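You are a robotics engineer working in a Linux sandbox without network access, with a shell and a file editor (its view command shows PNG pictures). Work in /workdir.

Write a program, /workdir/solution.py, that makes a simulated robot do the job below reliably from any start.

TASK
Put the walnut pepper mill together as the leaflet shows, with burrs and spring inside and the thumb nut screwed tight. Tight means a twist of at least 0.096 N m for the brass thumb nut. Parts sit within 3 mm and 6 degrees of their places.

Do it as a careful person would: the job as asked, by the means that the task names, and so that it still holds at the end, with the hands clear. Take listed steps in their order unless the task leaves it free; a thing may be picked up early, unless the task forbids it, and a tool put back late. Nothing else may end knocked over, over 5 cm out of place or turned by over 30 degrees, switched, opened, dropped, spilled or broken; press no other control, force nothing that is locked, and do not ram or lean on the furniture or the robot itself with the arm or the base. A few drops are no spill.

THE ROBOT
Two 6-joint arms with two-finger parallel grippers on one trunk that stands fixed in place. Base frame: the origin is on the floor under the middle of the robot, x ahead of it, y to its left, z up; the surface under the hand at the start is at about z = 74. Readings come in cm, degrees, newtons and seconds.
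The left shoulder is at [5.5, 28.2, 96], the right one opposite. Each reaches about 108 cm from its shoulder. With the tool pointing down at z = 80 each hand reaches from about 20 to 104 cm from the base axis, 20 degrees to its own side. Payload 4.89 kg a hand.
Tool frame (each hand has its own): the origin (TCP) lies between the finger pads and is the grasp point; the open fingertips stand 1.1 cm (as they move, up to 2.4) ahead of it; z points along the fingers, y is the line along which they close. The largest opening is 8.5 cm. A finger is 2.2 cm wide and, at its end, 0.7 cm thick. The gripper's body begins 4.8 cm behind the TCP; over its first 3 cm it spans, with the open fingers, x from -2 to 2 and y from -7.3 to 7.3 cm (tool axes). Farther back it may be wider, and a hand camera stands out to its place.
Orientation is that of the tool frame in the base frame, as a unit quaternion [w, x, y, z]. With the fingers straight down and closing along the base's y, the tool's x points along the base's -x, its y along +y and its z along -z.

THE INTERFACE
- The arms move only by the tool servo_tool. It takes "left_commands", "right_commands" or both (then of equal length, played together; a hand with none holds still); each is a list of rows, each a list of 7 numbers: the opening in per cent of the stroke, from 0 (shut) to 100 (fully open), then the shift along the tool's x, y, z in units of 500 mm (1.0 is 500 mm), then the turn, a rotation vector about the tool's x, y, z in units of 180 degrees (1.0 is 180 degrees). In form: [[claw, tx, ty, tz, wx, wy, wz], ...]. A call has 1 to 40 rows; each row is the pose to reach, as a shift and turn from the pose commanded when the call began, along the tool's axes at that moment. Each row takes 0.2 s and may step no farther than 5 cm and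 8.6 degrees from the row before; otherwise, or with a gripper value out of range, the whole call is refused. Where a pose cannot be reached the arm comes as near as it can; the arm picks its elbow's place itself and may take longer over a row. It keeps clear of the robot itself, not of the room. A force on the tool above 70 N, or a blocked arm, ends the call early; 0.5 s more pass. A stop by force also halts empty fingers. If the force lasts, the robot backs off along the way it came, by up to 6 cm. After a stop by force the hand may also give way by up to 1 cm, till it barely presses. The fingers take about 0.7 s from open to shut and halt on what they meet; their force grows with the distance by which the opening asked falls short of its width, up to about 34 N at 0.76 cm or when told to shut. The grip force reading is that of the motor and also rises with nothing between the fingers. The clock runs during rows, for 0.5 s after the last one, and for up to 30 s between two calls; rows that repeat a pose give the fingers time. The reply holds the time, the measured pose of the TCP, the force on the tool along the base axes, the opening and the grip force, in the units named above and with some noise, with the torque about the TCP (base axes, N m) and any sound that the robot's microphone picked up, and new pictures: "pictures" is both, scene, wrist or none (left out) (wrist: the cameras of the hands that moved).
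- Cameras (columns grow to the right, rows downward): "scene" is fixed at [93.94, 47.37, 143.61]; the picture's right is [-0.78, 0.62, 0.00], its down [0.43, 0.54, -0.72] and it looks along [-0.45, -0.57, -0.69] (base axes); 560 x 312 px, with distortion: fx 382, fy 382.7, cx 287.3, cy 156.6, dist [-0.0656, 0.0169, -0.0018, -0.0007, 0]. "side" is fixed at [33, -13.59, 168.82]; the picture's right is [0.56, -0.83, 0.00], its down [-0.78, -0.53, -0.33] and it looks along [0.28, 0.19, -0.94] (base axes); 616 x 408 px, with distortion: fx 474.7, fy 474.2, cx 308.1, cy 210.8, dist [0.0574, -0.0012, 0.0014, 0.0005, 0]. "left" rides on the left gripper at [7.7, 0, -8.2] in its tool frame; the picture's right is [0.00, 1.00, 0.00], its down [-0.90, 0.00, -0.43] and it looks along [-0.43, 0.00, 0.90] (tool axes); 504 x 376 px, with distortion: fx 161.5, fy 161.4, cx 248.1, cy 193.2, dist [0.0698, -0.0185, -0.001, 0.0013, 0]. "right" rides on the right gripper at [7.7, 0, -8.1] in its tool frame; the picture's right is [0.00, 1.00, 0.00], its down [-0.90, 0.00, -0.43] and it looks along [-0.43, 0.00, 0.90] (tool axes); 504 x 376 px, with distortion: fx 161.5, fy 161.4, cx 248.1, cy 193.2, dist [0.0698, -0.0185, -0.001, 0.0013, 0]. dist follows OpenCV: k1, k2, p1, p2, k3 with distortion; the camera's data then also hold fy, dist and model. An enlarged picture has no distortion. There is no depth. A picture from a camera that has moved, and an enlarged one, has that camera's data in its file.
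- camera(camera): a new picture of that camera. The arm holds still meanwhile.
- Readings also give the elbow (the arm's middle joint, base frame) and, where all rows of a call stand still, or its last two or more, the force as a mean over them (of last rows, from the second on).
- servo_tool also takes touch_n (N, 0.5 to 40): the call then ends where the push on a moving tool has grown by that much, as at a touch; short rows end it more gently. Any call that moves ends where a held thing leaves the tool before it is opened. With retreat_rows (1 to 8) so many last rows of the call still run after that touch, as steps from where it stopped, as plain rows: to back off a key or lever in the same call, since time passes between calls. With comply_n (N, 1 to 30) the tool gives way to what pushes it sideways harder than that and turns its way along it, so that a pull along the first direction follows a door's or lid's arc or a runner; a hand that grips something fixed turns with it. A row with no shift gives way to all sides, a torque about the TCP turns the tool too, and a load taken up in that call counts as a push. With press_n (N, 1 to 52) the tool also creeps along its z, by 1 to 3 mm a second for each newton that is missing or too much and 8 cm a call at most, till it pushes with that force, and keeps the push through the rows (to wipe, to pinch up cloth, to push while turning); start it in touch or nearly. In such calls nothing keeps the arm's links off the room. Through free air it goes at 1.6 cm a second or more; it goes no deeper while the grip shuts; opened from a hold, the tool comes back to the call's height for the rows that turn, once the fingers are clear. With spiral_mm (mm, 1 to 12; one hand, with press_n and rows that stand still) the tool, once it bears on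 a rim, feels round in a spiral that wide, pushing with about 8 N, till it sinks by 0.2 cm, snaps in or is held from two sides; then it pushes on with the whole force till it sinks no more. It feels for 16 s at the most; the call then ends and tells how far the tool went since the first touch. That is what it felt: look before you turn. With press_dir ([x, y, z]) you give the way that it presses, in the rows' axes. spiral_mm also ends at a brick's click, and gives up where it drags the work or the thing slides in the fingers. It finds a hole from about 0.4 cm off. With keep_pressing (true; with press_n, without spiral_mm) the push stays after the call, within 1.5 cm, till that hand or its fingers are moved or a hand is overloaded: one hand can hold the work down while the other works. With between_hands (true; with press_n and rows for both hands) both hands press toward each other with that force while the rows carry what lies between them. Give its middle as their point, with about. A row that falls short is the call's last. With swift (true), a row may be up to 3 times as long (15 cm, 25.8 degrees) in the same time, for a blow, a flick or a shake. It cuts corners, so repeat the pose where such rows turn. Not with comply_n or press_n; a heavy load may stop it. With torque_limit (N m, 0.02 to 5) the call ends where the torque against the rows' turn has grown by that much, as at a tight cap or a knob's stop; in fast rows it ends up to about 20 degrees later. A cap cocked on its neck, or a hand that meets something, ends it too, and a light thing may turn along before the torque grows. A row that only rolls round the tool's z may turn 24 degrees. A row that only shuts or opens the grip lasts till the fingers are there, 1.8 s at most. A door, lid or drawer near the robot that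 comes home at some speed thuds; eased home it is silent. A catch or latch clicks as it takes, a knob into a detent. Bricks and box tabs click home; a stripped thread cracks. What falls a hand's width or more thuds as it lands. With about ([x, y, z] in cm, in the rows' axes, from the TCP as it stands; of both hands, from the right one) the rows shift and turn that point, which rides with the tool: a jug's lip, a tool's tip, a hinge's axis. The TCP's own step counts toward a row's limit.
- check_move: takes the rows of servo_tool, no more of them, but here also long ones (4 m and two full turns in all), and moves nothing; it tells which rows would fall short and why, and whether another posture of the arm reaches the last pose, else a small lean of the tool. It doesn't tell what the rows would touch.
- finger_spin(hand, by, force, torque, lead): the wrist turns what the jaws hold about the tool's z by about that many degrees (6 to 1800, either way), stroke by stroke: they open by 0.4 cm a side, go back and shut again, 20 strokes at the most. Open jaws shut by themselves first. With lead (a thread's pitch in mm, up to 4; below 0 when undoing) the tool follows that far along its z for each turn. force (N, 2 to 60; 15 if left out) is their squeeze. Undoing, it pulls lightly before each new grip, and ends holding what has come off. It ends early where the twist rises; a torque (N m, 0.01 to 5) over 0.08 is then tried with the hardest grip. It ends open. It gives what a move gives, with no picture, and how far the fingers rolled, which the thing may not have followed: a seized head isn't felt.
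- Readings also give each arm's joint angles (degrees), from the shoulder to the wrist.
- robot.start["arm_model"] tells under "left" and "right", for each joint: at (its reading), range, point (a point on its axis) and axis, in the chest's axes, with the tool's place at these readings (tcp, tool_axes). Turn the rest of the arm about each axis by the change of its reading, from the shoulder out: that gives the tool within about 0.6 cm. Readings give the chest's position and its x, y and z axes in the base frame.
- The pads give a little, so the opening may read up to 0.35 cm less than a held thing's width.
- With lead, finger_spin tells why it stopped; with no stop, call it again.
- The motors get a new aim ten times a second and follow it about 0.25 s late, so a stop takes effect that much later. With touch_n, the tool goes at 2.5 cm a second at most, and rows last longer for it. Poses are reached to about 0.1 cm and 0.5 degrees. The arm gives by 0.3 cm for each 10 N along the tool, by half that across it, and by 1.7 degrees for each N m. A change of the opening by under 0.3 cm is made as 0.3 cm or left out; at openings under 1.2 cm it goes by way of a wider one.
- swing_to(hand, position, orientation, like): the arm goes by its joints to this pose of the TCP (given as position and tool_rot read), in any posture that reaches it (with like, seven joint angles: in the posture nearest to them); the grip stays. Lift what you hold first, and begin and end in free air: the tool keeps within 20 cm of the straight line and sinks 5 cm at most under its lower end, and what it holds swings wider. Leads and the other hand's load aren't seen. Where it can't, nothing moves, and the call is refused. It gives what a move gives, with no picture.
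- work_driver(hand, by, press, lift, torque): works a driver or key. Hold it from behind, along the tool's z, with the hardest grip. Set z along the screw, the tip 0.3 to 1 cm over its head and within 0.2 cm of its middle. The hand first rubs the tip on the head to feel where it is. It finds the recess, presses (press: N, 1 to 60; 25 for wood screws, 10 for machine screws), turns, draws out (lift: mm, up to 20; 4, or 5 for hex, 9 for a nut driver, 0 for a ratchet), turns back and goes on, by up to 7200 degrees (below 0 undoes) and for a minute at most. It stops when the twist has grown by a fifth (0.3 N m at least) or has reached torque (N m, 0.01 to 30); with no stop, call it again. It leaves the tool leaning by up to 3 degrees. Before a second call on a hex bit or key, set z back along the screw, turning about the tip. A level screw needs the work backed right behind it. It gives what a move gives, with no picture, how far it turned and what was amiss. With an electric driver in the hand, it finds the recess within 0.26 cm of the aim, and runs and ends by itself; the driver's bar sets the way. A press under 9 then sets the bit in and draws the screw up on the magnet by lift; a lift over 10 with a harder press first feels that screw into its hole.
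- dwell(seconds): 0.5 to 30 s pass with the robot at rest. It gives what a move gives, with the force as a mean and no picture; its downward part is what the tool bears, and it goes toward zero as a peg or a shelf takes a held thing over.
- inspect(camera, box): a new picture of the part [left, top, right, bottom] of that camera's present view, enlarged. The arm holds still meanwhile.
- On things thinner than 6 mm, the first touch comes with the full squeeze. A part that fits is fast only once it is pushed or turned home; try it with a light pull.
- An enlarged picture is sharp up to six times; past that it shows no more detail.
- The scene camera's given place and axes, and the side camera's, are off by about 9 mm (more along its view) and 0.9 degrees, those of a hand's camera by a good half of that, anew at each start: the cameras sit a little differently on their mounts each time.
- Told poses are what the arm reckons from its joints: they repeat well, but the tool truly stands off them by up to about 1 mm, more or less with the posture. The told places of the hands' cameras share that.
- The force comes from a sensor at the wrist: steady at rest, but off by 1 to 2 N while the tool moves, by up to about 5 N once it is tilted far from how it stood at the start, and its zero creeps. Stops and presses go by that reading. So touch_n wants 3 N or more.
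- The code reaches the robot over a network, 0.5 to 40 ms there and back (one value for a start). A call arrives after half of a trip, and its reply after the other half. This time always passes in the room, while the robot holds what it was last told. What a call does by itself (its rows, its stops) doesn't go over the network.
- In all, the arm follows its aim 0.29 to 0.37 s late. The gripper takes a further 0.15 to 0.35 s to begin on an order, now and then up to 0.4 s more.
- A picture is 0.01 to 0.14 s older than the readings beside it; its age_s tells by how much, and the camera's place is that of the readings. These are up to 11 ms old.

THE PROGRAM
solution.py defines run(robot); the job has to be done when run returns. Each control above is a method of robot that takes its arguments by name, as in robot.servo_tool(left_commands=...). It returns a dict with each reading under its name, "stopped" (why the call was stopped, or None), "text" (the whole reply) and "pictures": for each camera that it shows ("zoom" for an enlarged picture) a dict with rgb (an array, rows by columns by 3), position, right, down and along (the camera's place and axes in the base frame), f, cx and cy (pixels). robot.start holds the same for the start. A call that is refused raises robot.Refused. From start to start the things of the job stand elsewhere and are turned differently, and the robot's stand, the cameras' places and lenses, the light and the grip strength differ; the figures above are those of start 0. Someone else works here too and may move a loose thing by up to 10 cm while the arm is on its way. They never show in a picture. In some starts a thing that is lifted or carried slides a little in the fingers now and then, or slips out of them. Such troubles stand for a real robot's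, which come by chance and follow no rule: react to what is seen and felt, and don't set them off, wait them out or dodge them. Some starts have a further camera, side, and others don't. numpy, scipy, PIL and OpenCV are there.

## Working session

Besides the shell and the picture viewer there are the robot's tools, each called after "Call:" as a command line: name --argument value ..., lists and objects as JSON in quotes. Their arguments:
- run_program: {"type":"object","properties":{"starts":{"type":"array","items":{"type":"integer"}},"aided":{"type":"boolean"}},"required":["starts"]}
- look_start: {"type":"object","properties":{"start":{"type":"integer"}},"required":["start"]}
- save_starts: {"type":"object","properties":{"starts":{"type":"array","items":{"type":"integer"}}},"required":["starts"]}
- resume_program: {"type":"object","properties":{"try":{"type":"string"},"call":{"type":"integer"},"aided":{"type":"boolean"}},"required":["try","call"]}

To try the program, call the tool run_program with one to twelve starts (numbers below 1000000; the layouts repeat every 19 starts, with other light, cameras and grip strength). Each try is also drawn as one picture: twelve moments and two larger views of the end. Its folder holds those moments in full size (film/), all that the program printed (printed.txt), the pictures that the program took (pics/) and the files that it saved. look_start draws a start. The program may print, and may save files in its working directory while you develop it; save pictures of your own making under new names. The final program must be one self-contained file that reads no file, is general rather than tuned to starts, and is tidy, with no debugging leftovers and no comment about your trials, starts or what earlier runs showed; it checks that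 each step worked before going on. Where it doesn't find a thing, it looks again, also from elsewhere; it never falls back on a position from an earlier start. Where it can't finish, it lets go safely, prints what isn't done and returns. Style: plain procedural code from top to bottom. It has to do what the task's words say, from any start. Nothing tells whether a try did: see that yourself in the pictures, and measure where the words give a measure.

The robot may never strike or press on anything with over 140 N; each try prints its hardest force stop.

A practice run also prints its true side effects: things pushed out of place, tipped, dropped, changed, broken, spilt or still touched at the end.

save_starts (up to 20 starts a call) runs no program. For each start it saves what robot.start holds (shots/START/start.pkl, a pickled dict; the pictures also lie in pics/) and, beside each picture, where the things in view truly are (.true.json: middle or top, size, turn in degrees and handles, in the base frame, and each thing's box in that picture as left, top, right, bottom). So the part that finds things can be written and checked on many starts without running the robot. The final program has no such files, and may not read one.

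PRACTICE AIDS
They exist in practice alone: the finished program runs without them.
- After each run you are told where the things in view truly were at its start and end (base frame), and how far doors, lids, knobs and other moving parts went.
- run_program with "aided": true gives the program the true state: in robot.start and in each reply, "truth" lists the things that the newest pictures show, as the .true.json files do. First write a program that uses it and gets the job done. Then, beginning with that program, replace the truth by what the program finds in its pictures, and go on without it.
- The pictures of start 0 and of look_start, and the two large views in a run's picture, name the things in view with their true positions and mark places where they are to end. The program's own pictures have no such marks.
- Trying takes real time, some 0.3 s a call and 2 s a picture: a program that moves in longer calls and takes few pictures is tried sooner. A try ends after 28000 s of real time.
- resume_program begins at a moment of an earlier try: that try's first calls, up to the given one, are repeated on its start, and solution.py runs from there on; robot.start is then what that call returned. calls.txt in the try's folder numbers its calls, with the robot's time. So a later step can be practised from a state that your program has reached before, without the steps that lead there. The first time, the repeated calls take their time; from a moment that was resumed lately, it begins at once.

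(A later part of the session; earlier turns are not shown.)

```bash
cd /workdir/dev; wc -l p*.py; cat p0_head.py p1_models.py
```

```text
   98 p0_head.py
  160 p1_models.py
  170 p2_fit.py
  290 p3_arm.py
  162 p4_look.py
  263 p5_survey.py
  212 p6_handle.py
  349 p7_work.py
  113 p8_main.py
 1817 total
"""Put the walnut pepper mill together.

Lengths are in cm, angles in degrees, poses are 4 x 4 matrices.  A part's own
frame has its origin in the middle of its underside and z along its bore.
"""
import itertools

import cv2
import numpy as np
from scipy.spatial.distance import cdist
from scipy.spatial.transform import Rotation

UP = np.array([0.0, 0.0, 1.0])
FINGERS_DOWN = np.diag([1.0, -1.0, -1.0])
HANDS = ("left", "right")
OTHER = dict(left="right", right="left")


class Trouble(Exception):
    """A step that could not be done."""


# ---------------------------------------------------------------- poses

def turn(vector):
    return cv2.Rodrigues(np.radians(np.asarray(vector, float)))[0]


def turn_vector(rot):
    return np.degrees(Rotation.from_matrix(rot).as_rotvec())


def frame(position=(0, 0, 0), rot=np.eye(3)):
    pose = np.eye(4)
    pose[:3, :3] = rot
    pose[:3, 3] = position
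    return pose


def inverse(pose):
    return frame(-pose[:3, :3].T @ pose[:3, 3], pose[:3, :3].T)


def place(pose, points):
    return np.asarray(points, float) @ pose[:3, :3].T + pose[:3, 3]


def shifted(pose, by):
    return frame(by) @ pose


def turned(pose, vector, pivot):
    return frame(pivot, turn(vector)) @ frame(-np.asarray(pivot, float)) @ pose


def unit(v):
    v = np.asarray(v, float)
    return v / np.maximum(np.linalg.norm(v, axis=-1, keepdims=True), 1e-9)


def angle(a, b):
    return np.degrees(np.arccos(np.clip(unit(a) @ unit(b), -1, 1)))


def wrap(value, period=360.0):
    return (value + period / 2) % period - period / 2


def level(heading):
    return np.array([np.cos(np.radians(heading)), np.sin(np.radians(heading)), 0.0])


def heading_of(v):
    return np.degrees(np.arctan2(v[1], v[0]))


def lattice(reach, step):
    axes = [np.arange(-int(r / step), int(r / step) + 1) * step for r in reach]
    return np.stack(np.meshgrid(*axes, indexing="ij"), -1).reshape(-1, 3)


def swing(a, b):
    """The shortest rotation that takes direction a to direction b."""
    axis = np.cross(unit(a), unit(b))
    if np.linalg.norm(axis) < 1e-6:
        axis = np.cross(a, [0.6, 0.8, 0.01])
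    return turn(unit(axis) * angle(a, b))


def stood_up(pose, pivot):
    return turned(pose, turn_vector(swing(pose[:3, 2], UP)), pivot)


def tool_rot(heading, lean=0.0):
    """Fingers down, the camera's side toward heading, leaning so that the camera rises."""
    return turn([0, 0, heading]) @ turn([0, -lean, 0]) @ FINGERS_DOWN


# ---------------------------------------------------------------- shapes

def oblong(x, y, corners=(0.0, 0.0)):
    """A rectangle with these half sides as (angles, radii); corners rounds its two ends in y."""
    points = []
    for k, (sx, sy) in enumerate(((1, 1), (-1, 1), (-1, -1), (1, -1))):
        r = corners[k // 2]
        arc = (k + np.linspace(0, 1, 6 if r else 1)) * np.pi / 2
        points += list(np.c_[sx * (x - r) + r * np.cos(arc), sy * (y - r) + r * np.sin(arc)])
    x, y = np.transpose(points)
    return np.arctan2(y, x) % (2 * np.pi), np.hypot(x, y)


CIRCLE = np.arange(48) * np.pi / 24, np.ones(48)
SQUARE = oblong(1, 1)


def body(profile, section=CIRCLE, at=(0, 0, 0), twist=0.0):
    """A section scaled along z by a profile of (radius, height) pairs."""
    angles, radii = section
    corners = np.c_[radii * np.cos(angles), radii * np.sin(angles)]
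    sides = np.roll(corners, -1, 0) - corners
    outward = unit(sides[:, ::-1] * [1, -1])
    fine = np.radians(np.arange(720) / 2)
    k = (np.searchsorted(angles, fine, "right") - 1) % len(angles)
    reach = (corners[k] * outward[k]).sum(1) / (outward[k] * np.c_[np.cos(fine), np.sin(fine)]).sum(1)
    return dict(profile=np.array(profile, float), section=section, reach=reach, at=np.array(at, float), twist=twist)


def within(shape, points, margin):
    p = points - shape["at"]
    radius, height = shape["profile"].T
    limit = np.interp(p[..., 2], height, radius)
    if shape["section"] is not CIRCLE:
        bearing = np.degrees(np.arctan2(p[..., 1], p[..., 0])) - shape["twist"] * p[..., 2]
        limit = limit * shape["reach"][np.int32(bearing * 2 + 1440.5) % 720]
    return (np.hypot(p[..., 0], p[..., 1]) < limit + margin) & \
        (p[..., 2] > height[0] - margin) & (p[..., 2] < height[-1] + margin)


def solid_at(model, points, margin=0.025):
    inside = np.zeros(points.shape[:-1], bool)
    for outer, bore in model["solids"]:
        here = within(outer, points, -margin)
        inside |= here if bore is None else here & ~within(bore, points, margin)
    return inside


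def body_edges(shape, hollow, spacing):
    """Rows of (point, tangent, the two faces' normals, length, sharp) along a body's mesh edges."""
    angles, radii = shape["section"]
    rings = np.array([np.c_[r * radii * np.cos(angles + np.radians(shape["twist"] * z)),
                            r * radii * np.sin(angles + np.radians(shape["twist"] * z)), np.full(len(radii), z)]
                      for r, z in shape["profile"]]) + shape["at"]
    ahead = np.roll(rings, -1, 1)
    faces = unit(np.cross(ahead[1:] - rings[:-1], rings[1:] - ahead[:-1])) * (-1 if hollow else 1)
    cap = np.tile(UP, (1, len(radii), 1))
    capped = np.concatenate([-cap, faces, cap])
    rows = []
    for a, b, n1, n2, limit in ((rings, ahead, capped[:-1], capped[1:], 0.85),
                                (rings[:-1], rings[1:], faces, np.roll(faces, 1, 1), 0.3)):
        for p, q, u, v in zip(*(x.reshape(-1, 3) for x in (a, b, n1, n2))):
            length = np.linalg.norm(q - p)
            count = int(length / spacing) + 1
            rows += [np.r_[p + (q - p) * (k + 0.5) / count, unit(q - p), u, v, length / count, u @ v < limit]
                     for k in range(count)]
    return np.array(rows)


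def bounds(points):
    low, high = points.min(0), points.max(0)
    return (low + high) / 2, (high - low) / 2


def make_model(solids, spacing=0.2, around=()):
    """Solids are (outer, bore) pairs of bodies; those around them hide edges but show none."""
    pieces = [np.concatenate([body_edges(shape, k == 1, spacing) for k, shape in enumerate(pair) if shape is not None])
              for pair in solids]
    edges = np.concatenate(pieces)
    points = edges[:, :3]
    middle, half = bounds(points)
    model = dict(solids=[*solids, *around], edges=edges, middle=middle, half=half, size=2 * np.linalg.norm(half),
                 boxes=[bounds(piece[:, :3]) for piece in pieces],
                 skin=points[np.unique(np.round(points / 0.5), axis=0, return_index=True)[1]])
    filling = middle + lattice(half, max(0.15, model["size"] / 40))
    return dict(model, core=filling[solid_at(model, filling, 0)])


def raised(solids, height):
    return [tuple(shape and dict(shape, at=shape["at"] + height * UP) for shape in pair) for pair in solids]


SHOULDER, SHAFT_TOP, KNOB = 13.82, 14.8, (4.9, 0, 0)
FLUTES = np.arange(60) * np.pi / 30, 1 + 0.075 * np.cos(np.arange(60) * np.pi / 3)
SOLIDS = {
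    "foot": [(body([(2.72, 0), (2.8, 0.08), (2.8, 1.32), (2.72, 1.4)]), None),
             (body([(2.1, 1.4), (2.1, 2.4)]), body([(1.67, 1.4), (1.67, 2.3), (1.76, 2.4)])),
             (body([(0.242, 1.4), (0.242, SHOULDER)], SQUARE), None),
             (body([(0.246, SHOULDER), (0.246, 14.64), (0.158, SHAFT_TOP)]), None)],
    "cone": [(body([(0.94, 0), (0.93, 0.3), (0.92, 0.6), (0.9, 0.85), (0.82, 1.1), (0.74, 1.35), (0.658, 1.6)],
                   FLUTES, twist=-14.3), body([(0.295, 0), (0.295, 1.6)], SQUARE))],
    "ring": [(body([(1.52, 0), (1.6, 0.08), (1.6, 1.73), (1.54, 1.8)]),
              body([(1.2, 0), (1.09, 0.12), (1.09, 1.62), (1.28, 1.8)]))],
    "spring": [(body([(0.625, 0.05), (0.625, 2.35)]), body([(0.525, 0.05), (0.525, 2.35)]))],
    "barrel": [(body([(2.79, 0), (2.8, 1.12), (2.63, 1.53), (2.68, 2.1), (2.18, 5.17), (2.43, 7.38), (2.59, 8.0),
                      (2.59, 8.8)]),
                body([(2.26, 0), (2.2, 0.1), (2.2, 1.05), (1.7, 1.06), (1.7, 8.7), (1.79, 8.8)]))],
    "disc": [(body([(1.55, 0), (1.64, 0.08), (1.64, 0.6)]), body([(0.57, 0), (0.425, 0.15), (0.425, 0.6)])),
             (body([(2.44, 0.6), (2.5, 0.66), (2.5, 0.89), (2.45, 0.95)]), body([(0.425, 0.6), (0.425, 0.95)]))],
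    "head": [(body([(2.4, 0), (2.64, 0.5), (2.61, 1.66), (2.17, 2.34), (2.03, 2.5)]),
              body([(0.58, 0), (0.41, 0.15), (0.41, 2.5)]))],
    "crank": [(body([(0.89, 0), (0.89, 0.75), (0.85, 0.79)]), body([(0.295, 0), (0.295, 0.79)], SQUARE)),
              (body([(1, 0), (1, 0.33)], oblong(2.37, 0.42), at=(3.07, 0, 0)), None),
              (body([(0.47, 0.33), (0.66, 0.85), (0.73, 1.3), (0.69, 1.65), (0.4, 2.2)], at=KNOB), None)],
    "nut": [(body([(0.91, 0), (1.0, 0.08), (1.0, 1.1), (0.975, 1.13), (0.96, 1.3), (0.89, 1.48), (0.72, 1.66),
                   (0.52, 1.79), (0.25, 1.88), (0.01, 1.92)]), body([(0.42, 0), (0.285, 0.14), (0.285, 1.2)]))],
}
MODELS = {name: make_model(solids) for name, solids in SOLIDS.items()}
PAD = oblong(1.095, 1.875, (0.49, 0))
PADS = make_model([(body([(1, a), (1, b)], PAD, at=(0, -0.72, 0)), None)
                   for a, b in ((4.27, 4.43), (4.43, 4.935), (-4.43, -4.27), (-4.935, -4.43))], 0.1)
PADS_IN_TOOL = frame(rot=turn([90, 0, 0]))

# The parts in the leaflet's order; "mill" is the foot with all that is on it so far.  For each: the height of its
# seat over the foot's underside, its width where it is gripped, how far down the fingertips come on it, where it
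# is gripped when it doesn't stand, the leans of the hand that let the shaft pass, and its tilts when toppled.
ORDER = ("cone", "ring", "spring", "barrel", "disc", "head", "crank", "nut")
SEAT = dict(cone=1.4, ring=1.4, spring=3.0, barrel=1.4, disc=9.6, head=10.55, crank=13.05, nut=13.85)
WIDTH = dict(mill=5.6, cone=2.0, ring=3.2, spring=1.3, barrel=5.2, disc=5.0, head=5.25, crank=1.78, nut=2.0)
LOWEST = dict(mill=0.3, cone=0.25, ring=0.3, spring=0.9, barrel=7.4, disc=0.3, head=0.5, crank=0.15, nut=0.3)
WAIST = dict(mill=0.9, cone=0.6, ring=0.9, spring=1.2, barrel=4.6, disc=0.75, head=1.15, crank=0.4, nut=0.7)
LEANS = dict(cone=(27.5, 50), ring=(27.5, 50), spring=(27.5, 50), barrel=(0,), disc=(0, 27.5), head=(0, 27.5),
             crank=(27.5, 0), nut=(0,))
TOPPLED = dict(mill=(100,), cone=(92, 109), ring=(90,), spring=(90,), barrel=(91,), head=(90,),
               nut=(90, 125, 145, 165))
KEYED, KEY_PLAY = ("cone", "crank"), 12.5
PITCH_MM, TIGHT = 0.8, 0.096


def mill_model(done):
    return make_model(SOLIDS["foot"] + [pair for name in done for pair in raised(SOLIDS[name], SEAT[name])])


def askew(held):
    """Whether the fingers close on a part otherwise than across its bore."""
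    return abs(held[1, 2]) > 0.3


def grip_width(name, held):
    """How wide a part is where the pads meet it."""
    x, y, z = place(held, MODELS[name]["edges"][:, :3]).T
    return np.ptp(np.r_[0, y[(np.abs(x) < 1.0) & (z > -1.4) & (z < 2.2)]])


def width_fits(name, held, width):
    """Whether the fingers' opening is that of a part; one that is taken askew may turn between them."""
    expected = grip_width(name, held)
    return (0.6 if askew(held) else expected - 0.45) < width < expected + 0.45
```

```bash
cd /workdir/dev; cat p6_handle.py; cat t57.py
```

```text
# ---------------------------------------------------------------- choosing a grip

def grip_on(name, rot, centre, limits, aside=0.0):
    """A part's pose in the tool frame when a point of it is held near the fingertips.

    rot is the tool's rotation in the part's frame; limits are (direction, distance) pairs in that frame: how far
    the pads may reach from the point.
    """
    tip = fingertip(WIDTH[name]) - PAD_CORNER
    corners = np.array([[x * (1.1 - PAD_CORNER), 0, tip] for x in (-1, 1)])
    point = np.array([-aside, 0, tip - 0.6])
    for direction, distance in limits * 6:
        way = (direction @ rot) * [1, 0, 1]
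        over = ((corners - point) @ way).max() + PAD_CORNER * np.linalg.norm(way) - distance
        point = point + max(over, 0) * way / max(way @ way, 0.1)
    return inverse(frame(centre - rot @ point, rot))


def upright_grip(name, spin, lean, extra=0.0, at=(0, 0, 0)):
    return grip_on(name, tool_rot(spin, lean), at + (LOWEST[name] + extra + 0.5) * UP, [(-UP, 0.5)],
                   0.3 * np.sign(lean) * (abs(lean) < 35))


def back_off(tool, distance):
    """A pose on the way in to a grip: as nearly above it as the open fingers allow."""
    return shifted(tool, distance * unit(UP - tool[2, 1] * tool[:3, 1]))


def strain(arm, tool):
    """How awkward a pose is for an arm, from 0 to about 1."""
    stance = posture(arm, tool)
    return 0.5 * (stance["roll"] / 166) ** 4 + 5 * max(stance["stretch"] - 0.85, 0) + \
        max(-tool[1, 3] * arm["side"], 0) / 60


def rate(cell, hand, tool, width, things, loaded=False, way_in=19):
    """The worth of a pose that is reached from above: its room, less its strain; None where it won't do."""
    arm = cell["arms"][hand]
    room = room_at(cell, hand, tool, width, things) if tool[1, 3] * arm["side"] > -32 else 0
    for height in np.arange(3, way_in + 3, 4):
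        if room > 0.15:
            room = min(room, room_at(cell, hand, back_off(tool, height), width, things, loaded))
    return min(room, 1.2) - 0.4 * strain(arm, tool) if room > 0.15 else None


def pick_ratings(cell, hand, name, grips):
    """(worth, grip, opening) for each grip with which a loose part can be taken."""
    points, weights = obstacles(cell, hand, [name], False)
    own = place(cell["parts"][name], MODELS[name]["skin"])
    things = np.concatenate([points, own]), np.r_[weights, np.full(len(own), 4.0)]
    for held in grips:
        tool, width = cell["parts"][name] @ inverse(held), grip_width(name, held)
        for play, cost in ((1.6, 0), (0.9, 0.3)) if tool[2, 2] < -0.45 else ():
            worth = rate(cell, hand, tool, width + play, things, way_in=3 if on_shaft(cell, name) else 19)
            if worth is not None:
                yield worth - cost, held, width + play


def seat_ratings(cell, hand, name, held, turns):
    """{turn on the shaft: worth} for each turn with which a held part can be brought to its seat."""
    things, mill = obstacles(cell, hand, [name, "mill"], False), cell["parts"]["mill"]
    rated = {}
    for spin, pose in zip(turns, spins(mill @ frame((SEAT[name] + 0.3) * UP), turns)):
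        if name == "crank" and np.abs(wrap(heading_of(pose[:3, 0]) - np.array(cell["crank_headings"]))).min() > 45:
            continue
        swept = spins(shifted(pose, (SHOULDER - SEAT[name]) * UP), (-KEY_PLAY, KEY_PLAY) if name in KEYED else ())
        if all(room_at(cell, hand, each @ inverse(held), WIDTH[name], things) > 0.15 for each in swept):
            rated[spin] = rate(cell, hand, pose @ inverse(held), WIDTH[name] + 1.2, things,
                               way_in=SHAFT_TOP + 3 - SEAT[name])
    return {spin: worth for spin, worth in rated.items() if worth is not None}


def plan_mount(cell, name, hands=HANDS):
    """The best (hand, grip, opening) that takes a part from where it lies straight to its seat, or None."""
    tilt, plans = angle(cell["parts"][name][:3, 2], UP), []
    for hand, (rank, lean) in itertools.product(hands if tilt < 40 else (), enumerate(LEANS[name])):
        seats = seat_ratings(cell, hand, name, upright_grip(name, 0, lean), range(0, 360, 15))
        for extra, spin in itertools.product((0, 0.3) if name == "crank" or tilt > 8 else (0,), range(0, 360, 15)):
            fitting = [worth for turned_by, worth in seats.items() if name not in KEYED or (turned_by - spin) % 90 == 0]
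            if name == "crank":
                fitting = seat_ratings(cell, hand, name, upright_grip(name, spin, lean), range(0, 360, 90)).values()
            grips = [upright_grip(name, spin, lean, extra)] if fitting else []
            plans += [(worth + max(fitting) - 0.5 * rank - extra, hand, held, opening)
                      for worth, held, opening in pick_ratings(cell, hand, name, grips)]
    return max(plans, key=lambda plan: plan[0])[1:] if plans else None


def shifting_grips(cell, name):
    """Grips with which a part can be carried elsewhere and, where it doesn't stand, turned toward upright.

    The pads keep clear of the floor both as the part lies now and as it will land.
    """
    part, all_round = cell["parts"][name], range(0, 360, 15)
    tilt, down = angle(part[:3, 2], UP), -part[2, :3]
    if tilt < 40:
        crank = name == "crank"
        points = [(0, (0, 0, 0))] + [(0.3, (0, 0, 0))] * (tilt > 8 or crank) + [(0.9, KNOB)] * crank
        leans = (25, 45, 60) if name == "mill" else (0, 25, -25, 45)
        return [upright_grip(name, spin, lean, extra, at)
                for spin in all_round for lean in leans for extra, at in points]
    centre = KNOB + 1.35 * UP if name == "crank" and tilt < 125 else WAIST[name] * UP
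    middle = place(part, centre)
    floor, grips = (down, middle[2] - ground(cell, middle) - 0.2), []
    for spins_tried, leans in ((heading_of(down) + np.array([-15, 0, 15, 165, 180, 195]), (35, 45, 55, 65, 90, 115)),
                               (all_round if tilt > 125 else (), (120, 135, 150, 180))):
        for spin, lean, sign in itertools.product(spins_tried, leans, (-1, 1)):
            landing = tool_rot(spin, sign * (0 if lean < 70 else 35 if lean < 100 else 90))[:, 2]
            reach = min(((MODELS[name]["skin"] - centre) @ landing).max() - 0.15, 0.9 if lean < 70 else np.inf)
            grips.append(grip_on(name, tool_rot(spin, sign * lean), centre, [floor, (landing, reach)]))
    return grips


def makeshift_grips(cell, name):
    """Grips from above that only serve to take a part out of a tight place."""
    part, grips = cell["parts"][name], []
    axes = [part[:3, 2 if abs(part[2, 2]) < 0.7 else 0], cell["board"][:3, 0]]
    for centre in (0.4 * UP, KNOB + 1.1 * UP, np.divide(KNOB, 2)) if name == "crank" else (MODELS[name]["middle"],):
        middle = place(part, centre)
        floor = -part[2, :3], middle[2] - ground(cell, middle) - 0.2
        grips += [grip_on(name, part[:3, :3].T @ tool_rot(heading_of(axis) + spin, lean), centre, [floor], aside)
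                  for axis in axes for spin in range(0, 360, 90) for lean in (0, -25, 25) for aside in (0, -0.5, 0.5)]
    return [held for held in grips if 0.75 < grip_width(name, held) < STROKE - 1.6]


def ways_down(name, held):
    """(cost, lean of the hand) for setting a load down, the cheapest first: upright, or as near to it as may be."""
    half = MODELS[name]["half"]
    steepest, ways = np.degrees(np.arctan2(half[:2].max(), half[2])), []
    for lean in np.arange(-60, 61, 2.5):
        tilt = angle(tool_rot(0, lean) @ held[:3, 2], UP)
        costs = [rest / 60 + abs(tilt - rest) / 20 for rest in (*TOPPLED.get(name, ()), 180)]
        ways.append((min(1.5 * tilt / steepest, *costs) + abs(lean) / 1000, lean))
    return sorted(ways)


def plan_shift(cell, name, hands=HANDS):
    """The best (hand, grip, opening) for moving a part to a better place, or None."""
    for grips in (shifting_grips, makeshift_grips):
        plans = [(worth - 1.5 * ways_down(name, held)[0][0] - 0.1 * np.hypot(*held[:2, 3]), hand, held, opening)
                 for hand in hands for worth, held, opening in pick_ratings(cell, hand, name, grips(cell, name))]
        if plans:
            return max(plans, key=lambda plan: plan[0])[1:]
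    return None


def free_spots(cell, name, near):
    """Places on the board with room all round, a little way from where a part was, the best first."""
    spots = place(cell["board"], lattice([8, 22, 0], 2) - [1, 0, 0])
    spots = spots[np.linalg.norm((spots - near)[:, :2], axis=1) > 4]
    room = np.full(len(spots), 6.0)
    for other, pose in cell["parts"].items():
        points = place(pose, MODELS[other]["skin"])
        gaps = np.linalg.norm(spots[:, None, :2] - points[:, :2], axis=2) - 0.4 * (points[:, 2] - spots[:, 2:])
        room = np.minimum(room, gaps.min(1) - MODELS[name]["half"][0] + 1)
    unhandy = np.abs(spots[:, 1]) + np.abs(spots[:, 0] - 62)
    cost = 0.02 * np.linalg.norm(spots - near, axis=1) + (0.2 if name == "mill" else 0.08) * unhandy - room
    return spots[np.argsort(cost)]


def plan_set_down(cell, hand):
    """The best pose on the board for the load; one that will lie on its side is turned to face a hand."""
    arm = cell["arms"][hand]
    name, held = arm["load"]
    things, spots = obstacles(cell, hand), free_spots(cell, name, arm["pose"][:3, 3])[:48:4]
    for _, lean in ways_down(name, held)[::2]:
        places = []
        for (rank, spot), heading in itertools.product(enumerate(spots), range(0, 360, 20)):
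            part = frame(rot=tool_rot(heading, lean)) @ held
            part = at_rest(cell, name, shifted(part, spot - place(part, MODELS[name]["middle"])))
            worth = rate(cell, hand, shifted(part @ inverse(held), 0.3 * UP), arm["width"] + 1.2, things, True)
            if worth is not None:
                places.append((worth - 0.15 * rank + abs(part[1, 2]), part))
        if places:
            return max(places, key=lambda pair: pair[0])[1]
    raise Trouble("there is no room to put the %s down" % name)


def stand_off(tool, distance):
    return shifted(tool, -distance * unit(tool[:3, 2] * [1, 1, 0]) + 0.1 * distance * UP)


def holds(cell, hand):
    """(worth, tool pose) for each way to steady the foot from a hand's own side while the other turns the nut."""
    mill, turner = at_rest(cell, "mill", cell["parts"]["mill"]), OTHER[hand]
    above = [frame(place(mill, z * UP), tool_rot(heading)) for z in (16.4, 21) for heading in range(0, 360, 45)]
    stances = [posture(cell["arms"][turner], tool) for tool in above]
    if stances.count(None) > 4 or not seat_ratings(cell, turner, "nut", upright_grip("nut", 0, 0), (0, 120, 240)):
        return
    boxes = [box for tool in above for box in gripper_boxes(tool, 3)[10:]]
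    column = points_on(boxes + link_boxes(next(filter(None, stances))["joints"]))
    things = obstacles(cell, hand, other_arm=False)
    for heading in np.arange(70, 131, 5) * -cell["arms"][hand]["side"]:
        tool = frame(mill[:3, 3]) @ inverse(upright_grip("mill", heading, 60))
        worth = rate(cell, hand, stand_off(tool, 8), STROKE, things)
        room = min(room_at(cell, hand, stand_off(tool, distance), STROKE, things) for distance in (0, 3))
        if worth is not None and room > 0.15:
            boxes = gripper_boxes(tool, STROKE)[11:12] + link_boxes(posture(cell["arms"][hand], tool)["joints"])
            apart = clearance(cell, boxes, (column, np.full(len(column), 0.5)))
            if apart > 0.3:
                yield worth + room + apart, tool


def crank_headings(cell):
    """The ways in which the crank may point so that a hand can still steady the mill for the nut."""
    headings = []
    for mill in spins(cell["parts"]["mill"], (0,) if "crank" in cell["done"] else (0, 90, 180, 270)):
        built = {name: mill @ frame(SEAT[name] * UP) for name in ("barrel", "head", "crank")}
        if any(any(holds(dict(cell, parts=dict(built, mill=mill)), hand)) for hand in HANDS):
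            headings.append(heading_of(mill[:3, 0]))
    return headings


exec(open('t25.py').read().replace('__name__=="__main__"',"False"))
P=builtins.print
f=sorted(glob.glob('/workdir/runs/029_start94/ck_crank_*.pkl'),key=lambda f:int(f.split('_')[-1][:-4]))
P([x[-7:-4] for x in f]); cell,T=L(f[1]); MODELS['mill']=mill_model(cell['done'])
r=sorted([(w-1.5*ways_down('crank',h)[0][0],hand,h,o) for hand in HANDS for w,h,o in pick_ratings(cell,hand,'crank',shifting_grips(cell,'crank'))],key=lambda x:-x[0])
for w,hand,h,o in r[:12]:
    x,y,z=place(h,MODELS['crank']['edges'][:,:3]).T; m=(np.abs(x)<1)&(z>-1.4)&(z<2.2)
    P('%.2f'%w,hand,'open %.1f'%o,'lean %.0f'%angle((cell['parts']['crank']@inverse(h))[:3,2],-UP),'span',y[m].min().round(2),y[m].max().round(2),'knob',place(h,KNOB+1.35*UP),ways_down('crank',h)[0], 'far pts z',z[m&(np.abs(y)>1)].min(initial=9).round(2))
```

```bash
cd /workdir/dev; cat p3_arm.py p4_look.py
```

```text
# ---------------------------------------------------------------- the arms and the room they need

STROKE = 8.5
PAD_CORNER = 0.49
BOARD, BOARD_CORNER = np.array([14.0, 28.0, 1.2]), 2.0
LEAFLET_GAP, LEAFLET_SLOPE, LEAFLET_DEPTH = 1.4, 0.48, 13.0
CORNERS = lattice([1, 1, 1], 1)


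def camera_of(picture):
    u, _, v = np.linalg.svd(np.transpose([picture["right"], picture["down"], picture["along"]]))
    return frame(picture["position"], u @ v)


def tool_of(reply, hand):
    w, x, y, z = reply[hand + "_tool_rot"]
    return frame(reply[hand + "_position"], Rotation.from_quat([x, y, z, w]).as_matrix())


def make_arm(start, hand):
    model = start["arm_model"][hand]
    chest = frame(start["chest position"], np.transpose(start["chest axes"]))
    base, _, _, elbow, forearm, knuckle, _ = place(chest, model["point"])
    across = chest[:3, :3] @ model["axis"][1]
    tool, picture = tool_of(start, hand), start["pictures"][hand]
    wrist = place(tool, place(inverse(tool), knuckle) * UP)
    return dict(pose=tool, aim=tool, width=start[hand + "_grip_width"], opening=STROKE, load=None,
                steadies=False, screwing=False, base=base, offset=(wrist - base) @ across, side=1 if hand == "left" else -1,
                bones=np.linalg.norm([elbow - base, forearm - elbow, wrist - knuckle, wrist - tool[:3, 3]], axis=1),
                size=np.array(picture["rgb"].shape[1::-1]), f=picture["f"], dist=picture["dist"],
                centre=np.array([picture["cx"], picture["cy"]]))


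def posture(arm, tool, leeway=0):
    """Where the joints lie for a tool pose, and the wrist's roll; None where it is out of reach."""
    upper, lower, link, hand = arm["bones"]
    wrist = tool[:3, 3] - hand * tool[:3, 2]
    out = wrist - arm["base"]
    if np.hypot(*out[:2]) < 30 or wrist[0] < 26 - leeway / 4:
        return None
    across = level(heading_of(out) - np.degrees(np.arcsin(arm["offset"] / np.hypot(*out[:2]))) + 90)
    back = unit(np.cross(across, tool[:3, 2]))
    knuckle = wrist + link * back
    span = knuckle - arm["offset"] * across - arm["base"]
    length = np.linalg.norm(span)
    roll = np.degrees(np.arctan2(back @ tool[:3, 1], back @ tool[:3, 0]))
    to_forearm = -np.sign(arm["offset"]) * across @ tool[:3, 2]
    if not 22 < length < upper + lower - 2 + leeway / 4 or abs(roll) > 166 + leeway or \
            not -0.92 - leeway / 400 < to_forearm < 0.72 + leeway / 400:
        return None
    bend = np.degrees(np.arccos((upper ** 2 + length ** 2 - lower ** 2) / (2 * upper * length)))
    elbow = arm["base"] + turn(-bend * across) @ span * upper / length
    return dict(joints=[wrist, knuckle, arm["base"] + span, elbow], roll=roll, stretch=length / (upper + lower))


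def fingertip(width):
    return 1.12 + 1.28 * np.sqrt(max(0.0, 1 - (width / STROKE) ** 2))


def gripper_boxes(tool, width):
    """The gripper as boxes: (pose, half sides, what a cm of room beside it is worth)."""
    tip, inner = fingertip(width), width / 2
    finger = [(0.75, 0, 0.67, -3.75, 0), (1.1, 0, 0.67, -3.75, -0.3), (1.1, 0.67, 1.3, -4.5, -0.7),
              (1.1, 1.3, 2.6, -5, -3.2), (1.9, 0.2, 7.3 - inner, -4.8 - tip, -4.3)]
    spans = [((-x, side * (inner + y0), tip + z0), (x, side * (inner + y1), tip + z1), 1.0)
             for side in (-1, 1) for x, y0, y1, z0, z1 in finger]
    spans += [((-2, -7.3, -9), (2, 7.3, -4.8), 1.0), ((-3.75, -3.75, -31), (3.75, 3.75, -8.5), 0.7),
              ((-5.4, -1.7, -11.8), (-3, 1.7, -8), 0.7), ((3.7, -2, -12), (7.2, 2, -10.3), 0.7)]
    boxes = [(tool @ frame(np.add(a, b) / 2), np.abs(np.subtract(a, b)) / 2, worth) for a, b, worth in spans]
    return boxes + [(tool @ frame([8.03, 0, -9.68], turn([0, -25.5, 0])), np.array([1.15, 2.3, 1.4]), 0.8)]


def link_boxes(joints):
    boxes = []
    for a, b, radius in zip(joints, joints[1:], (4.6, 5.5, 6.0)):
        half = np.array([radius, radius, np.linalg.norm(b - a) / 2 + radius])
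        boxes.append((frame((a + b) / 2, swing(UP, b - a)), half, 0.4))
    return boxes


def points_on(boxes):
    grids = [np.meshgrid(*(np.linspace(-h, h, 2 + int(h / 2)) for h in half)) for _, half, _ in boxes]
    return np.concatenate([place(box[0], np.reshape(grid, (3, -1)).T) for box, grid in zip(boxes, grids)])


def load_boxes(arm, tool):
    if arm["load"] is None:
        return []
    name, held = arm["load"]
    return [(tool @ held @ frame(middle), half, 1.0) for middle, half in MODELS[name]["boxes"]]


def on_board(cell, points, margin=0.0):
    over = np.abs(place(inverse(cell["board"]), points)[..., :2]) - BOARD[:2] + BOARD_CORNER
    return np.linalg.norm(np.maximum(over, 0), axis=-1) + np.minimum(over.max(-1), 0) < BOARD_CORNER + margin


def ground(cell, points, margin=0.0):
    return cell["board"][2, 3] - BOARD[2] * ~on_board(cell, points, margin)


def at_rest(cell, name, pose):
    """A part's pose, raised or lowered till it touches the board or the table."""
    points = place(pose, MODELS[name]["edges"][:, :3])
    return shifted(pose, (ground(cell, points, -0.3) - points[:, 2]).max() * UP)


def board_rim(cell, depth):
    x, y = np.linspace(-1, 1, 70), np.linspace(-1, 1, 140)
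    rim = np.concatenate([np.c_[x, 0 * x + s] for s in (-1, 1)] + [np.c_[0 * y + s, y] for s in (-1, 1)])
    return place(cell["board"], np.c_[rim * BOARD[:2], np.full(len(rim), -depth)])


def obstacles(cell, hand, without=(), other_arm=True):
    """Points on all that a hand has to keep clear of, with a weight for each."""
    groups = [(board_rim(cell, 0.7), 1.0), (board_rim(cell, 0), 8.0)]
    groups += [(place(pose, MODELS[name]["skin"]), 1.0) for name, pose in cell["parts"].items() if name not in without]
    if other_arm:
        arm = cell["arms"][OTHER[hand]]
        stance = posture(arm, arm["pose"], 8)
        boxes = gripper_boxes(arm["pose"], arm["width"]) + (link_boxes(stance["joints"]) if stance else [])
        groups.append((points_on(boxes), 0.6))
    return np.concatenate([g[0] for g in groups]), np.concatenate([np.full(len(g[0]), g[1]) for g in groups])


def clearance(cell, boxes, things):
    """The least room between boxes and the things, the table and the leaflet behind the board."""
    points, weights = things
    least = 3.0
    for (pose, half, worth), distances in zip(boxes, cdist([box[0][:3, 3] for box in boxes], points)):
        near = distances < np.sqrt(half @ half) + 3
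        if near.any():
            over = np.abs(pose[:3, :3].T @ (points[near] - pose[:3, 3]).T) - half[:, None]
            gaps = np.linalg.norm(np.maximum(over, 0), axis=0) + np.minimum(over.max(0), 0)
            least = min(least, worth * (gaps * weights[near]).min())
    corners = np.array([place(pose, CORNERS * half) for pose, half, _ in boxes])
    worth = np.array([[box[2]] for box in boxes])
    x, _, z = np.moveaxis(place(inverse(cell["board"]), corners), -1, 0)
    leaflet = BOARD[0] + LEAFLET_GAP + np.minimum(LEAFLET_SLOPE * (z + BOARD[2]), LEAFLET_DEPTH) - x
    floor = (corners[..., 2] - ground(cell, corners, 0.15)) * np.where(worth == 1, 8, 1)
    return min(least, (worth * np.minimum(leaflet, floor)).min())


def room_at(cell, hand, tool, width, things, loaded=False, leeway=0):
    """The room that a whole arm has at a tool pose; far below zero where it can't get there."""
    arm = cell["arms"][hand]
    stance = posture(arm, tool, leeway)
    if stance is None:
        return -9.0
    boxes = gripper_boxes(tool, width) + link_boxes(stance["joints"])
    return clearance(cell, boxes + (load_boxes(arm, tool) if loaded else []), things)


# ---------------------------------------------------------------- moving

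def control(cell, name, **arguments):
    try:
        reply = getattr(cell["robot"], name)(**arguments)
    except cell["robot"].Refused as refusal:
        raise Trouble("%s was refused: %s" % (name, refusal))
    for hand, arm in cell["arms"].items():
        if hand + "_position" in reply:
            arm["pose"], arm["width"] = tool_of(reply, hand), reply[hand + "_grip_width"]
    return reply


def lose(cell, name, last_seen, why="is not where it should be"):
    """Note that a part has to be looked for again."""
    cell["missing"][name] = np.array(last_seen)
    return Trouble("the %s %s" % (name, why))


def notice_slips(cell):
    for arm in cell["arms"].values():
        if arm["load"] and arm["width"] < 0.6:
            (name, held), arm["load"], arm["screwing"] = arm["load"], None, False
            raise lose(cell, name, (arm["pose"] @ held)[:3, 3], "has slipped out of the fingers")


def servo(cell, hand, poses, opening=None, **options):
    """Take the tool through these poses; tells whether it was stopped or fell short."""
    arm = cell["arms"][hand]
    if opening is not None:
        arm["opening"] = float(np.clip(opening, 0, STROKE))
    while True:
        steps = [inverse(arm["aim"]) @ pose for pose in poses[:40]]
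        wide = [k for k, step in enumerate(steps) if np.linalg.norm(turn_vector(step[:3, :3])) > 140]
        steps = steps[:wide[0]] if wide else steps
        rows = [[100 * arm["opening"] / STROKE, *map(float, np.r_[step[:3, 3] / 50, turn_vector(step[:3, :3]) / 180])]
                for step in steps]
        reply = control(cell, "servo_tool", **{hand + "_commands": rows}, **options)
        arm["aim"], poses = poses[len(rows) - 1], poses[len(rows):]
        stopped = bool(reply["stopped"]) or "out of reach" in reply["text"]
        if stopped:
            arm["aim"] = arm["pose"]
            if "left the tool" in reply["text"]:
                control(cell, "dwell", seconds=1)
        notice_slips(cell)
        if stopped or not poses:
            return stopped


def glide(start, goal, step=3.5, detour=0.0):
    """Evenly spaced poses from start to goal; the hand turns about the vertical and leans as it goes."""
    ends = []
    for pose in (start, goal):
        lean = swing(-UP, pose[:3, 2])
        heading = heading_of(lean.T @ pose[:3, 0])
        ends.append(np.r_[pose[:3, 3], heading, turn([0, 0, -heading]) @ turn_vector(lean)])
    change = ends[1] - ends[0]
    change[3] = wrap(change[3])
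    change[3] -= detour * np.sign(change[3])
    count = int(max(np.linalg.norm(change[:3]) / step, np.hypot(change[3], 1.3 * np.linalg.norm(change[4:])) / 6.5)) + 1
    return [frame(s[:3], turn([0, 0, s[3]]) @ turn(s[4:]) @ FINGERS_DOWN)
            for s in ends[0] + np.arange(1, count + 1)[:, None] / count * change]


def move(cell, hand, goal, step=3.5, opening=None, **options):
    """Go straight to a pose and settle there; tells whether something stopped the move."""
    poses = glide(cell["arms"][hand]["aim"], goal, step)
    return servo(cell, hand, poses + [goal], opening, **options)


def set_jaws(cell, hand, opening):
    servo(cell, hand, [cell["arms"][hand]["aim"]] * 3, opening)


def lifted(pose, height):
    return shifted(pose, max(0.0, height - pose[2, 3]) * UP)


def safe_height(cell, hand, tool):
    """The tool height at which gripper and load pass over the shaft."""
    arm = cell["arms"][hand]
    boxes = gripper_boxes(tool, 0) + load_boxes(arm, tool)
    hangs = tool[2, 3] - min(place(pose, CORNERS * half)[:, 2].min() for pose, half, _ in boxes)
    return cell["board"][2, 3] + SHAFT_TOP + 2 + hangs


def rise(cell, hand):
    arm = cell["arms"][hand]
    height = safe_height(cell, hand, arm["aim"])
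    if arm["aim"][2, 3] < height - 0.1 and move(cell, hand, lifted(arm["aim"], height), 1.5):
        raise Trouble("the %s hand was stopped on its way up" % hand)


def eased(arm, tool, share):
    """A tool pose that is, by a share, stood up and drawn toward the middle of the arm's reach."""
    to_middle = ([58, 18 * arm["side"], 0] - tool[:3, 3]) * [1, 1, 0]
    steeper = turned(tool, share * turn_vector(swing(tool[:3, 2], -UP)), tool[:3, 3])
    return shifted(steeper, share * min(np.linalg.norm(to_middle), 12) * unit(to_middle))


def travel(cell, hand, goal, opening=None):
    """Go up, across and, feeling the way, down to a pose in free air, on a way that is checked first.

    The mill is carried low where there is room for that.
    """
    arm = cell["arms"][hand]
    start, things = arm["aim"], obstacles(cell, hand)
    width = max(arm["width"], opening or 0)
    safe = max(safe_height(cell, hand, start), safe_height(cell, hand, goal))
    low = [max(start[2, 3], goal[2, 3] + 1)] if arm["load"] and arm["load"][0] == "mill" else []
    for share, height, detour in itertools.product((0, 0.5, 1), low + [safe, safe + 7], (0, 360)):
        up, over = lifted(start, height), lifted(goal, height)
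        first, second = eased(arm, up, share), eased(arm, over, share)
        across = glide(first, second, detour=detour)
        if share:
            across = glide(up, first) + across + glide(second, over)
        down = glide(over, goal, 1.0)
        stances = [posture(arm, pose, 4) for pose in across + down]
        if None in stances or np.abs(np.diff([stance["roll"] for stance in stances])).max() > 90:
            continue
        needed = 0.6 if height < safe else min(0.1, room_at(cell, hand, up, width, things, True, 4) - 0.05)
        if all(room_at(cell, hand, pose, width, things, True, 4) > needed for pose in across + down):
            if up[2, 3] > start[2, 3] + 0.1 and servo(cell, hand, glide(start, up, 1.5)) or \
                    servo(cell, hand, across, opening) or \
                    over[2, 3] > goal[2, 3] + 0.05 and servo(cell, hand, down + [goal], touch_n=10):
                raise Trouble("the %s hand was stopped on its way" % hand)
            return
    raise Trouble("the %s hand has no free way" % hand)


def park(cell, hand):
    arm = cell["arms"][hand]
    rest = frame([46, 46 * arm["side"], cell["board"][2, 3] + 30], tool_rot(180))
    if np.linalg.norm(arm["pose"][:3, 3] - rest[:3, 3]) > 2 and not arm["steadies"]:
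        travel(cell, hand, rest)


# ---------------------------------------------------------------- looking through a hand's camera

def snap(cell, hand, box):
    """An enlarged picture of a box in the hand camera's view, as a view in the base frame."""
    arm = cell["arms"][hand]
    picture = control(cell, "inspect", camera=hand, box=[int(round(edge)) for edge in box])["pictures"]["zoom"]
    told = camera_of(picture)
    if "mount" not in arm:
        arm["mount"] = arm["lens"] = inverse(arm["pose"]) @ told
    arm["pose"] = told @ inverse(arm["mount"])
    boxes = [box for each in cell["arms"].values() for box in gripper_boxes(each["pose"], each["width"])[:-1]]
    return make_view(picture["rgb"], arm["pose"] @ arm["lens"], picture["f"], picture["cx"], picture["cy"],
                     [(inverse(pose), half) for pose, half, _ in boxes])


def look(cell, hand, points, margin=0.6):
    """The sharpest view that takes in these points."""
    arm = cell["arms"][hand]
    size = arm["size"]
    local = place(inverse(arm["pose"] @ arm.get("lens", arm["mount"])), points)
    flat = local[:, :2] / np.maximum(local[:, 2:], 1)
    square = np.minimum((flat ** 2).sum(1, keepdims=True), 2.5)
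    pixels = arm["centre"] + arm["f"] * flat * (1 + arm["dist"][0] * square + arm["dist"][1] * square ** 2)
    half = np.ptp(pixels, axis=0) / 2 + margin * arm["f"] / max(local[:, 2].mean(), 5)
    half = size * np.clip((half / size).max(), 1 / 12, 1 / 2)
    middle = np.clip((pixels.min(0) + pixels.max(0)) / 2, half, size - half)
    return snap(cell, hand, np.r_[middle - half, middle + half])


def seen_from(view, base):
    """The same view, told in another frame."""
    return dict(view, pose=inverse(base) @ view["pose"], blocks=[(to_box @ base, half) for to_box, half in view["blocks"]])


def calibrate(cell, hand):
    """Find how the camera really sits on the hand, from its view of the open finger pads."""
    arm = cell["arms"][hand]
    set_jaws(cell, hand, STROKE)
    corner = np.tile(arm["centre"], 2)
    views = [snap(cell, hand, corner + np.array([left, 12, left + 110, 94]) * arm["f"] / 161.5) for left in (-128, 18)]
    pairs = [(PADS, dict(seen_from(view, arm["pose"]), blocks=())) for view in views]
    loose = [0.5] * 3 + [2] * 3
    pose, share = settle(pairs, [PADS_IN_TOOL], lattice([1.5] * 3, 0.12), 0.12, loose)
    if share > 0.55:
        arm["lens"] = PADS_IN_TOOL @ inverse(refine(pairs, pose, loose)) @ arm["lens"]
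    return share > 0.55


def spins(pose, angles):
    return [pose @ frame(rot=turn([0, 0, spin])) for spin in angles]


def find_in_hand(cell, hand):
    """Measure how the load lies between the fingers; it may have slid or turned there."""
    arm = cell["arms"][hand]
    name, held = arm["load"]
    model = MODELS[name]
    pairs = [(model, seen_from(look(cell, hand, place(arm["pose"] @ held, model["skin"]), 0.9), arm["pose"]))]
    depth = 0.02 if name == "spring" else 0.25
    near = settle(pairs, [held], lattice([0.25, 0.15, depth], 0.05), 0.05, [0.3, 0.15, depth, 0.5, 0.5, 4])
    starts = [turned(pose, tip, (0, 0, fingertip(arm["width"]) - 0.6))
              for pose in spins(held, range(-36, 37, 12) if name in KEYED else (0,))
              for tip in itertools.product((0, -8, 8), (0, -8, 8, -16, 16), (0,))]
    wide = settle(pairs, starts, lattice([0.8, 0.15, 0.8], 0.07), 0.07, [0.3, 0.15, 0.3, 5, 5, 5], 8)
    pose, share = wide if wide[1] > near[1] + (0.15 if name == "spring" else 0.07) else near
    if share < 0.3:
        raise Trouble("the %s is not to be made out between the fingers" % name)
    arm["load"] = name, pose


def on_shaft(cell, name):
    if not {name, "mill"} <= cell["parts"].keys():
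        return False
    x, y, z = place(inverse(cell["parts"]["mill"]), cell["parts"][name][:3, 3])
    return np.hypot(x, y) < 0.8 and z > 1


def stands_by_mill(cell, hand, tool, spread):
    """Shifts of a tool pose that show the shaft from either side: (how wide apart they are, from 0 to 2; poses)."""
    arm = cell["arms"][hand]
    eye, tip = (tool @ arm["lens"])[:3, 3], place(cell["parts"]["mill"], SHAFT_TOP * UP)
    ahead, side = unit(tool[:3, 0] * [1, 1, 0]), unit(tool[:3, 1] * [1, 1, 0])
    forward = -0.28 if tool[2, 0] > 0.25 else 0.28
    things = obstacles(cell, hand)
    apart, stands = 0, []
    for sign in (1, -1):
        for scale, ahead_scale in ((1, 1), (1, 0), (0.6, 0.6), (0.6, -1), (0.3, 0.3), (0, -1)):
            offset = (eye[2] - tip[2]) * (ahead_scale * forward * ahead + scale * sign * spread * side)
            stand = shifted(tool, (tip + offset - eye) * [1, 1, 0])
            if room_at(cell, hand, stand, arm["width"], things, True) > 0.4:
                apart += 0.4 + 0.4 * scale + 0.2 * ahead_scale
                stands.append(stand)
                break
    return apart, stands


def views_of_mill(cell, hand, choices, spread, points):
    """Look from either side of the shaft with one of these {key: (worth, tool pose)}; gives the key and the views."""
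    arm, views = cell["arms"][hand], []
    found = {key: stands_by_mill(cell, hand, tool, spread) for key, (_, tool) in choices.items()}
    key = max(choices, key=lambda each: choices[each][0] + 1.5 * found[each][0])
    for stand in sorted(found[key][1], key=lambda pose: np.linalg.norm(pose[:3, 3] - arm["pose"][:3, 3])):
        travel(cell, hand, stand)
        views.append(look(cell, hand, points, 1.0))
        views[-1]["blocks"] += [(inverse(pose), half) for pose, half, _ in load_boxes(arm, arm["pose"])]
    if not views:
        raise Trouble("there is no room to look at the mill")
    return key, views


def fit_mill(cell, views):
    """Measure the place and turn of the mill as far as it is built."""
    model, expected = MODELS["mill"], at_rest(cell, "mill", cell["parts"]["mill"])
    pose, share = settle([(model, view) for view in views], [expected], lattice([0.9, 0.9, 0], 0.07), 0.07,
                         [0.3, 0.3, 0.05, 0.2, 0.2, 1])
    if share < 0.3:
        raise lose(cell, "mill", expected[:3, 3])
    shaft = make_model(model["solids"][2:4], 0.1, model["solids"][:2] + model["solids"][4:])
    pairs = [(shaft, view) for view in views]
    loose = [0.08, 0.08, 0.03, 0.1, 0.1, 1 if cell["done"] else 6]
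    turns = (0,) if cell["done"] else np.arange(-40, 50, 10)
    fits = [refine(pairs, start, loose, (3, 2, 2, 1.5, 1.5)) for start in spins(pose, turns)]
    pose = refine(pairs, max(fits, key=lambda fit: np.divide(*support(pairs, fit))), loose, (2, 1.5, 1.5))
    cell["parts"]["mill"] = frame(pose[:3, 3], turn([0, 0, heading_of(pose[:3, 0])]))


def fit_on_shaft(cell, name, views):
    """Fit a part at its seat or higher on the shaft; gives its pose, or None if what it would hide shows as well."""
    mill, built = cell["parts"]["mill"], MODELS["mill"]
    model = make_model(raised(SOLIDS[name], SEAT[name]), around=built["solids"])
    pairs, loose = [(model, view) for view in views], [0.15, 0.15, 0.2, 2, 2, 5]
    starts = spins(mill, dict(cone=range(0, 36, 6), crank=range(0, 360, 10)).get(name, (0,)))
    if name == "crank":
        starts += [start @ turned(np.eye(4), [0, 8, 0], (2.0, 0, SEAT[name])) for start in starts]
    way_up = max(SHAFT_TOP - SEAT[name], 1) / 2
    near = settle(pairs, starts, lattice([0.4, 0.4, 0.15], 0.07), 0.07, loose)
    wide = settle(pairs, starts, lattice([0.25, 0.25, way_up], 0.07) + way_up * UP, 0.07, loose)
    pose, share = wide if wide[1] > near[1] + 0.1 else near
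    mill = settle([(built, view) for view in views], [mill], lattice([0.4, 0.4, 0], 0.07), 0.07,
                  [0.15, 0.15, 0.1, 0.5, 0.5, 2])[0]
    covered = dict(built, solids=built["solids"] + raised(SOLIDS[name], SEAT[name] + pose[2, 3] - mill[2, 3]))
    showing, to_hide = np.subtract(*(support([(each, view) for view in views], mill) for each in (built, covered)))
    doubt = showing / to_hide if to_hide > 1 else 0.2
    if share > max(doubt + (0.18 if len(views) > 1 else 0.26), 0.33) and support(pairs, pose)[1] > 2 * WIDTH[name]:
        return pose @ frame(SEAT[name] * UP)
    return None


def find_on_shaft(cell, hand, name):
    """Look from both sides for a part on the shaft; gives its height over its seat, or None if it isn't there."""
    mill, skin = cell["parts"]["mill"], MODELS[name]["skin"]
    set_jaws(cell, hand, 1.5)
    choices = {heading: (0, frame(place(mill, (SHAFT_TOP + 6) * UP), tool_rot(heading))) for heading in (180, 110, 250)}
    choices["as it is"] = 0.5, cell["arms"][hand]["aim"]
    _, views = views_of_mill(cell, hand, choices, 0.5, place(mill, np.r_[skin, skin + 2 * UP] + SEAT[name] * UP))
    pose = fit_on_shaft(cell, name, views)
    if pose is None:
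        return None
    cell["parts"][name] = pose
    return pose[2, 3] - mill[2, 3] - SEAT[name]
```

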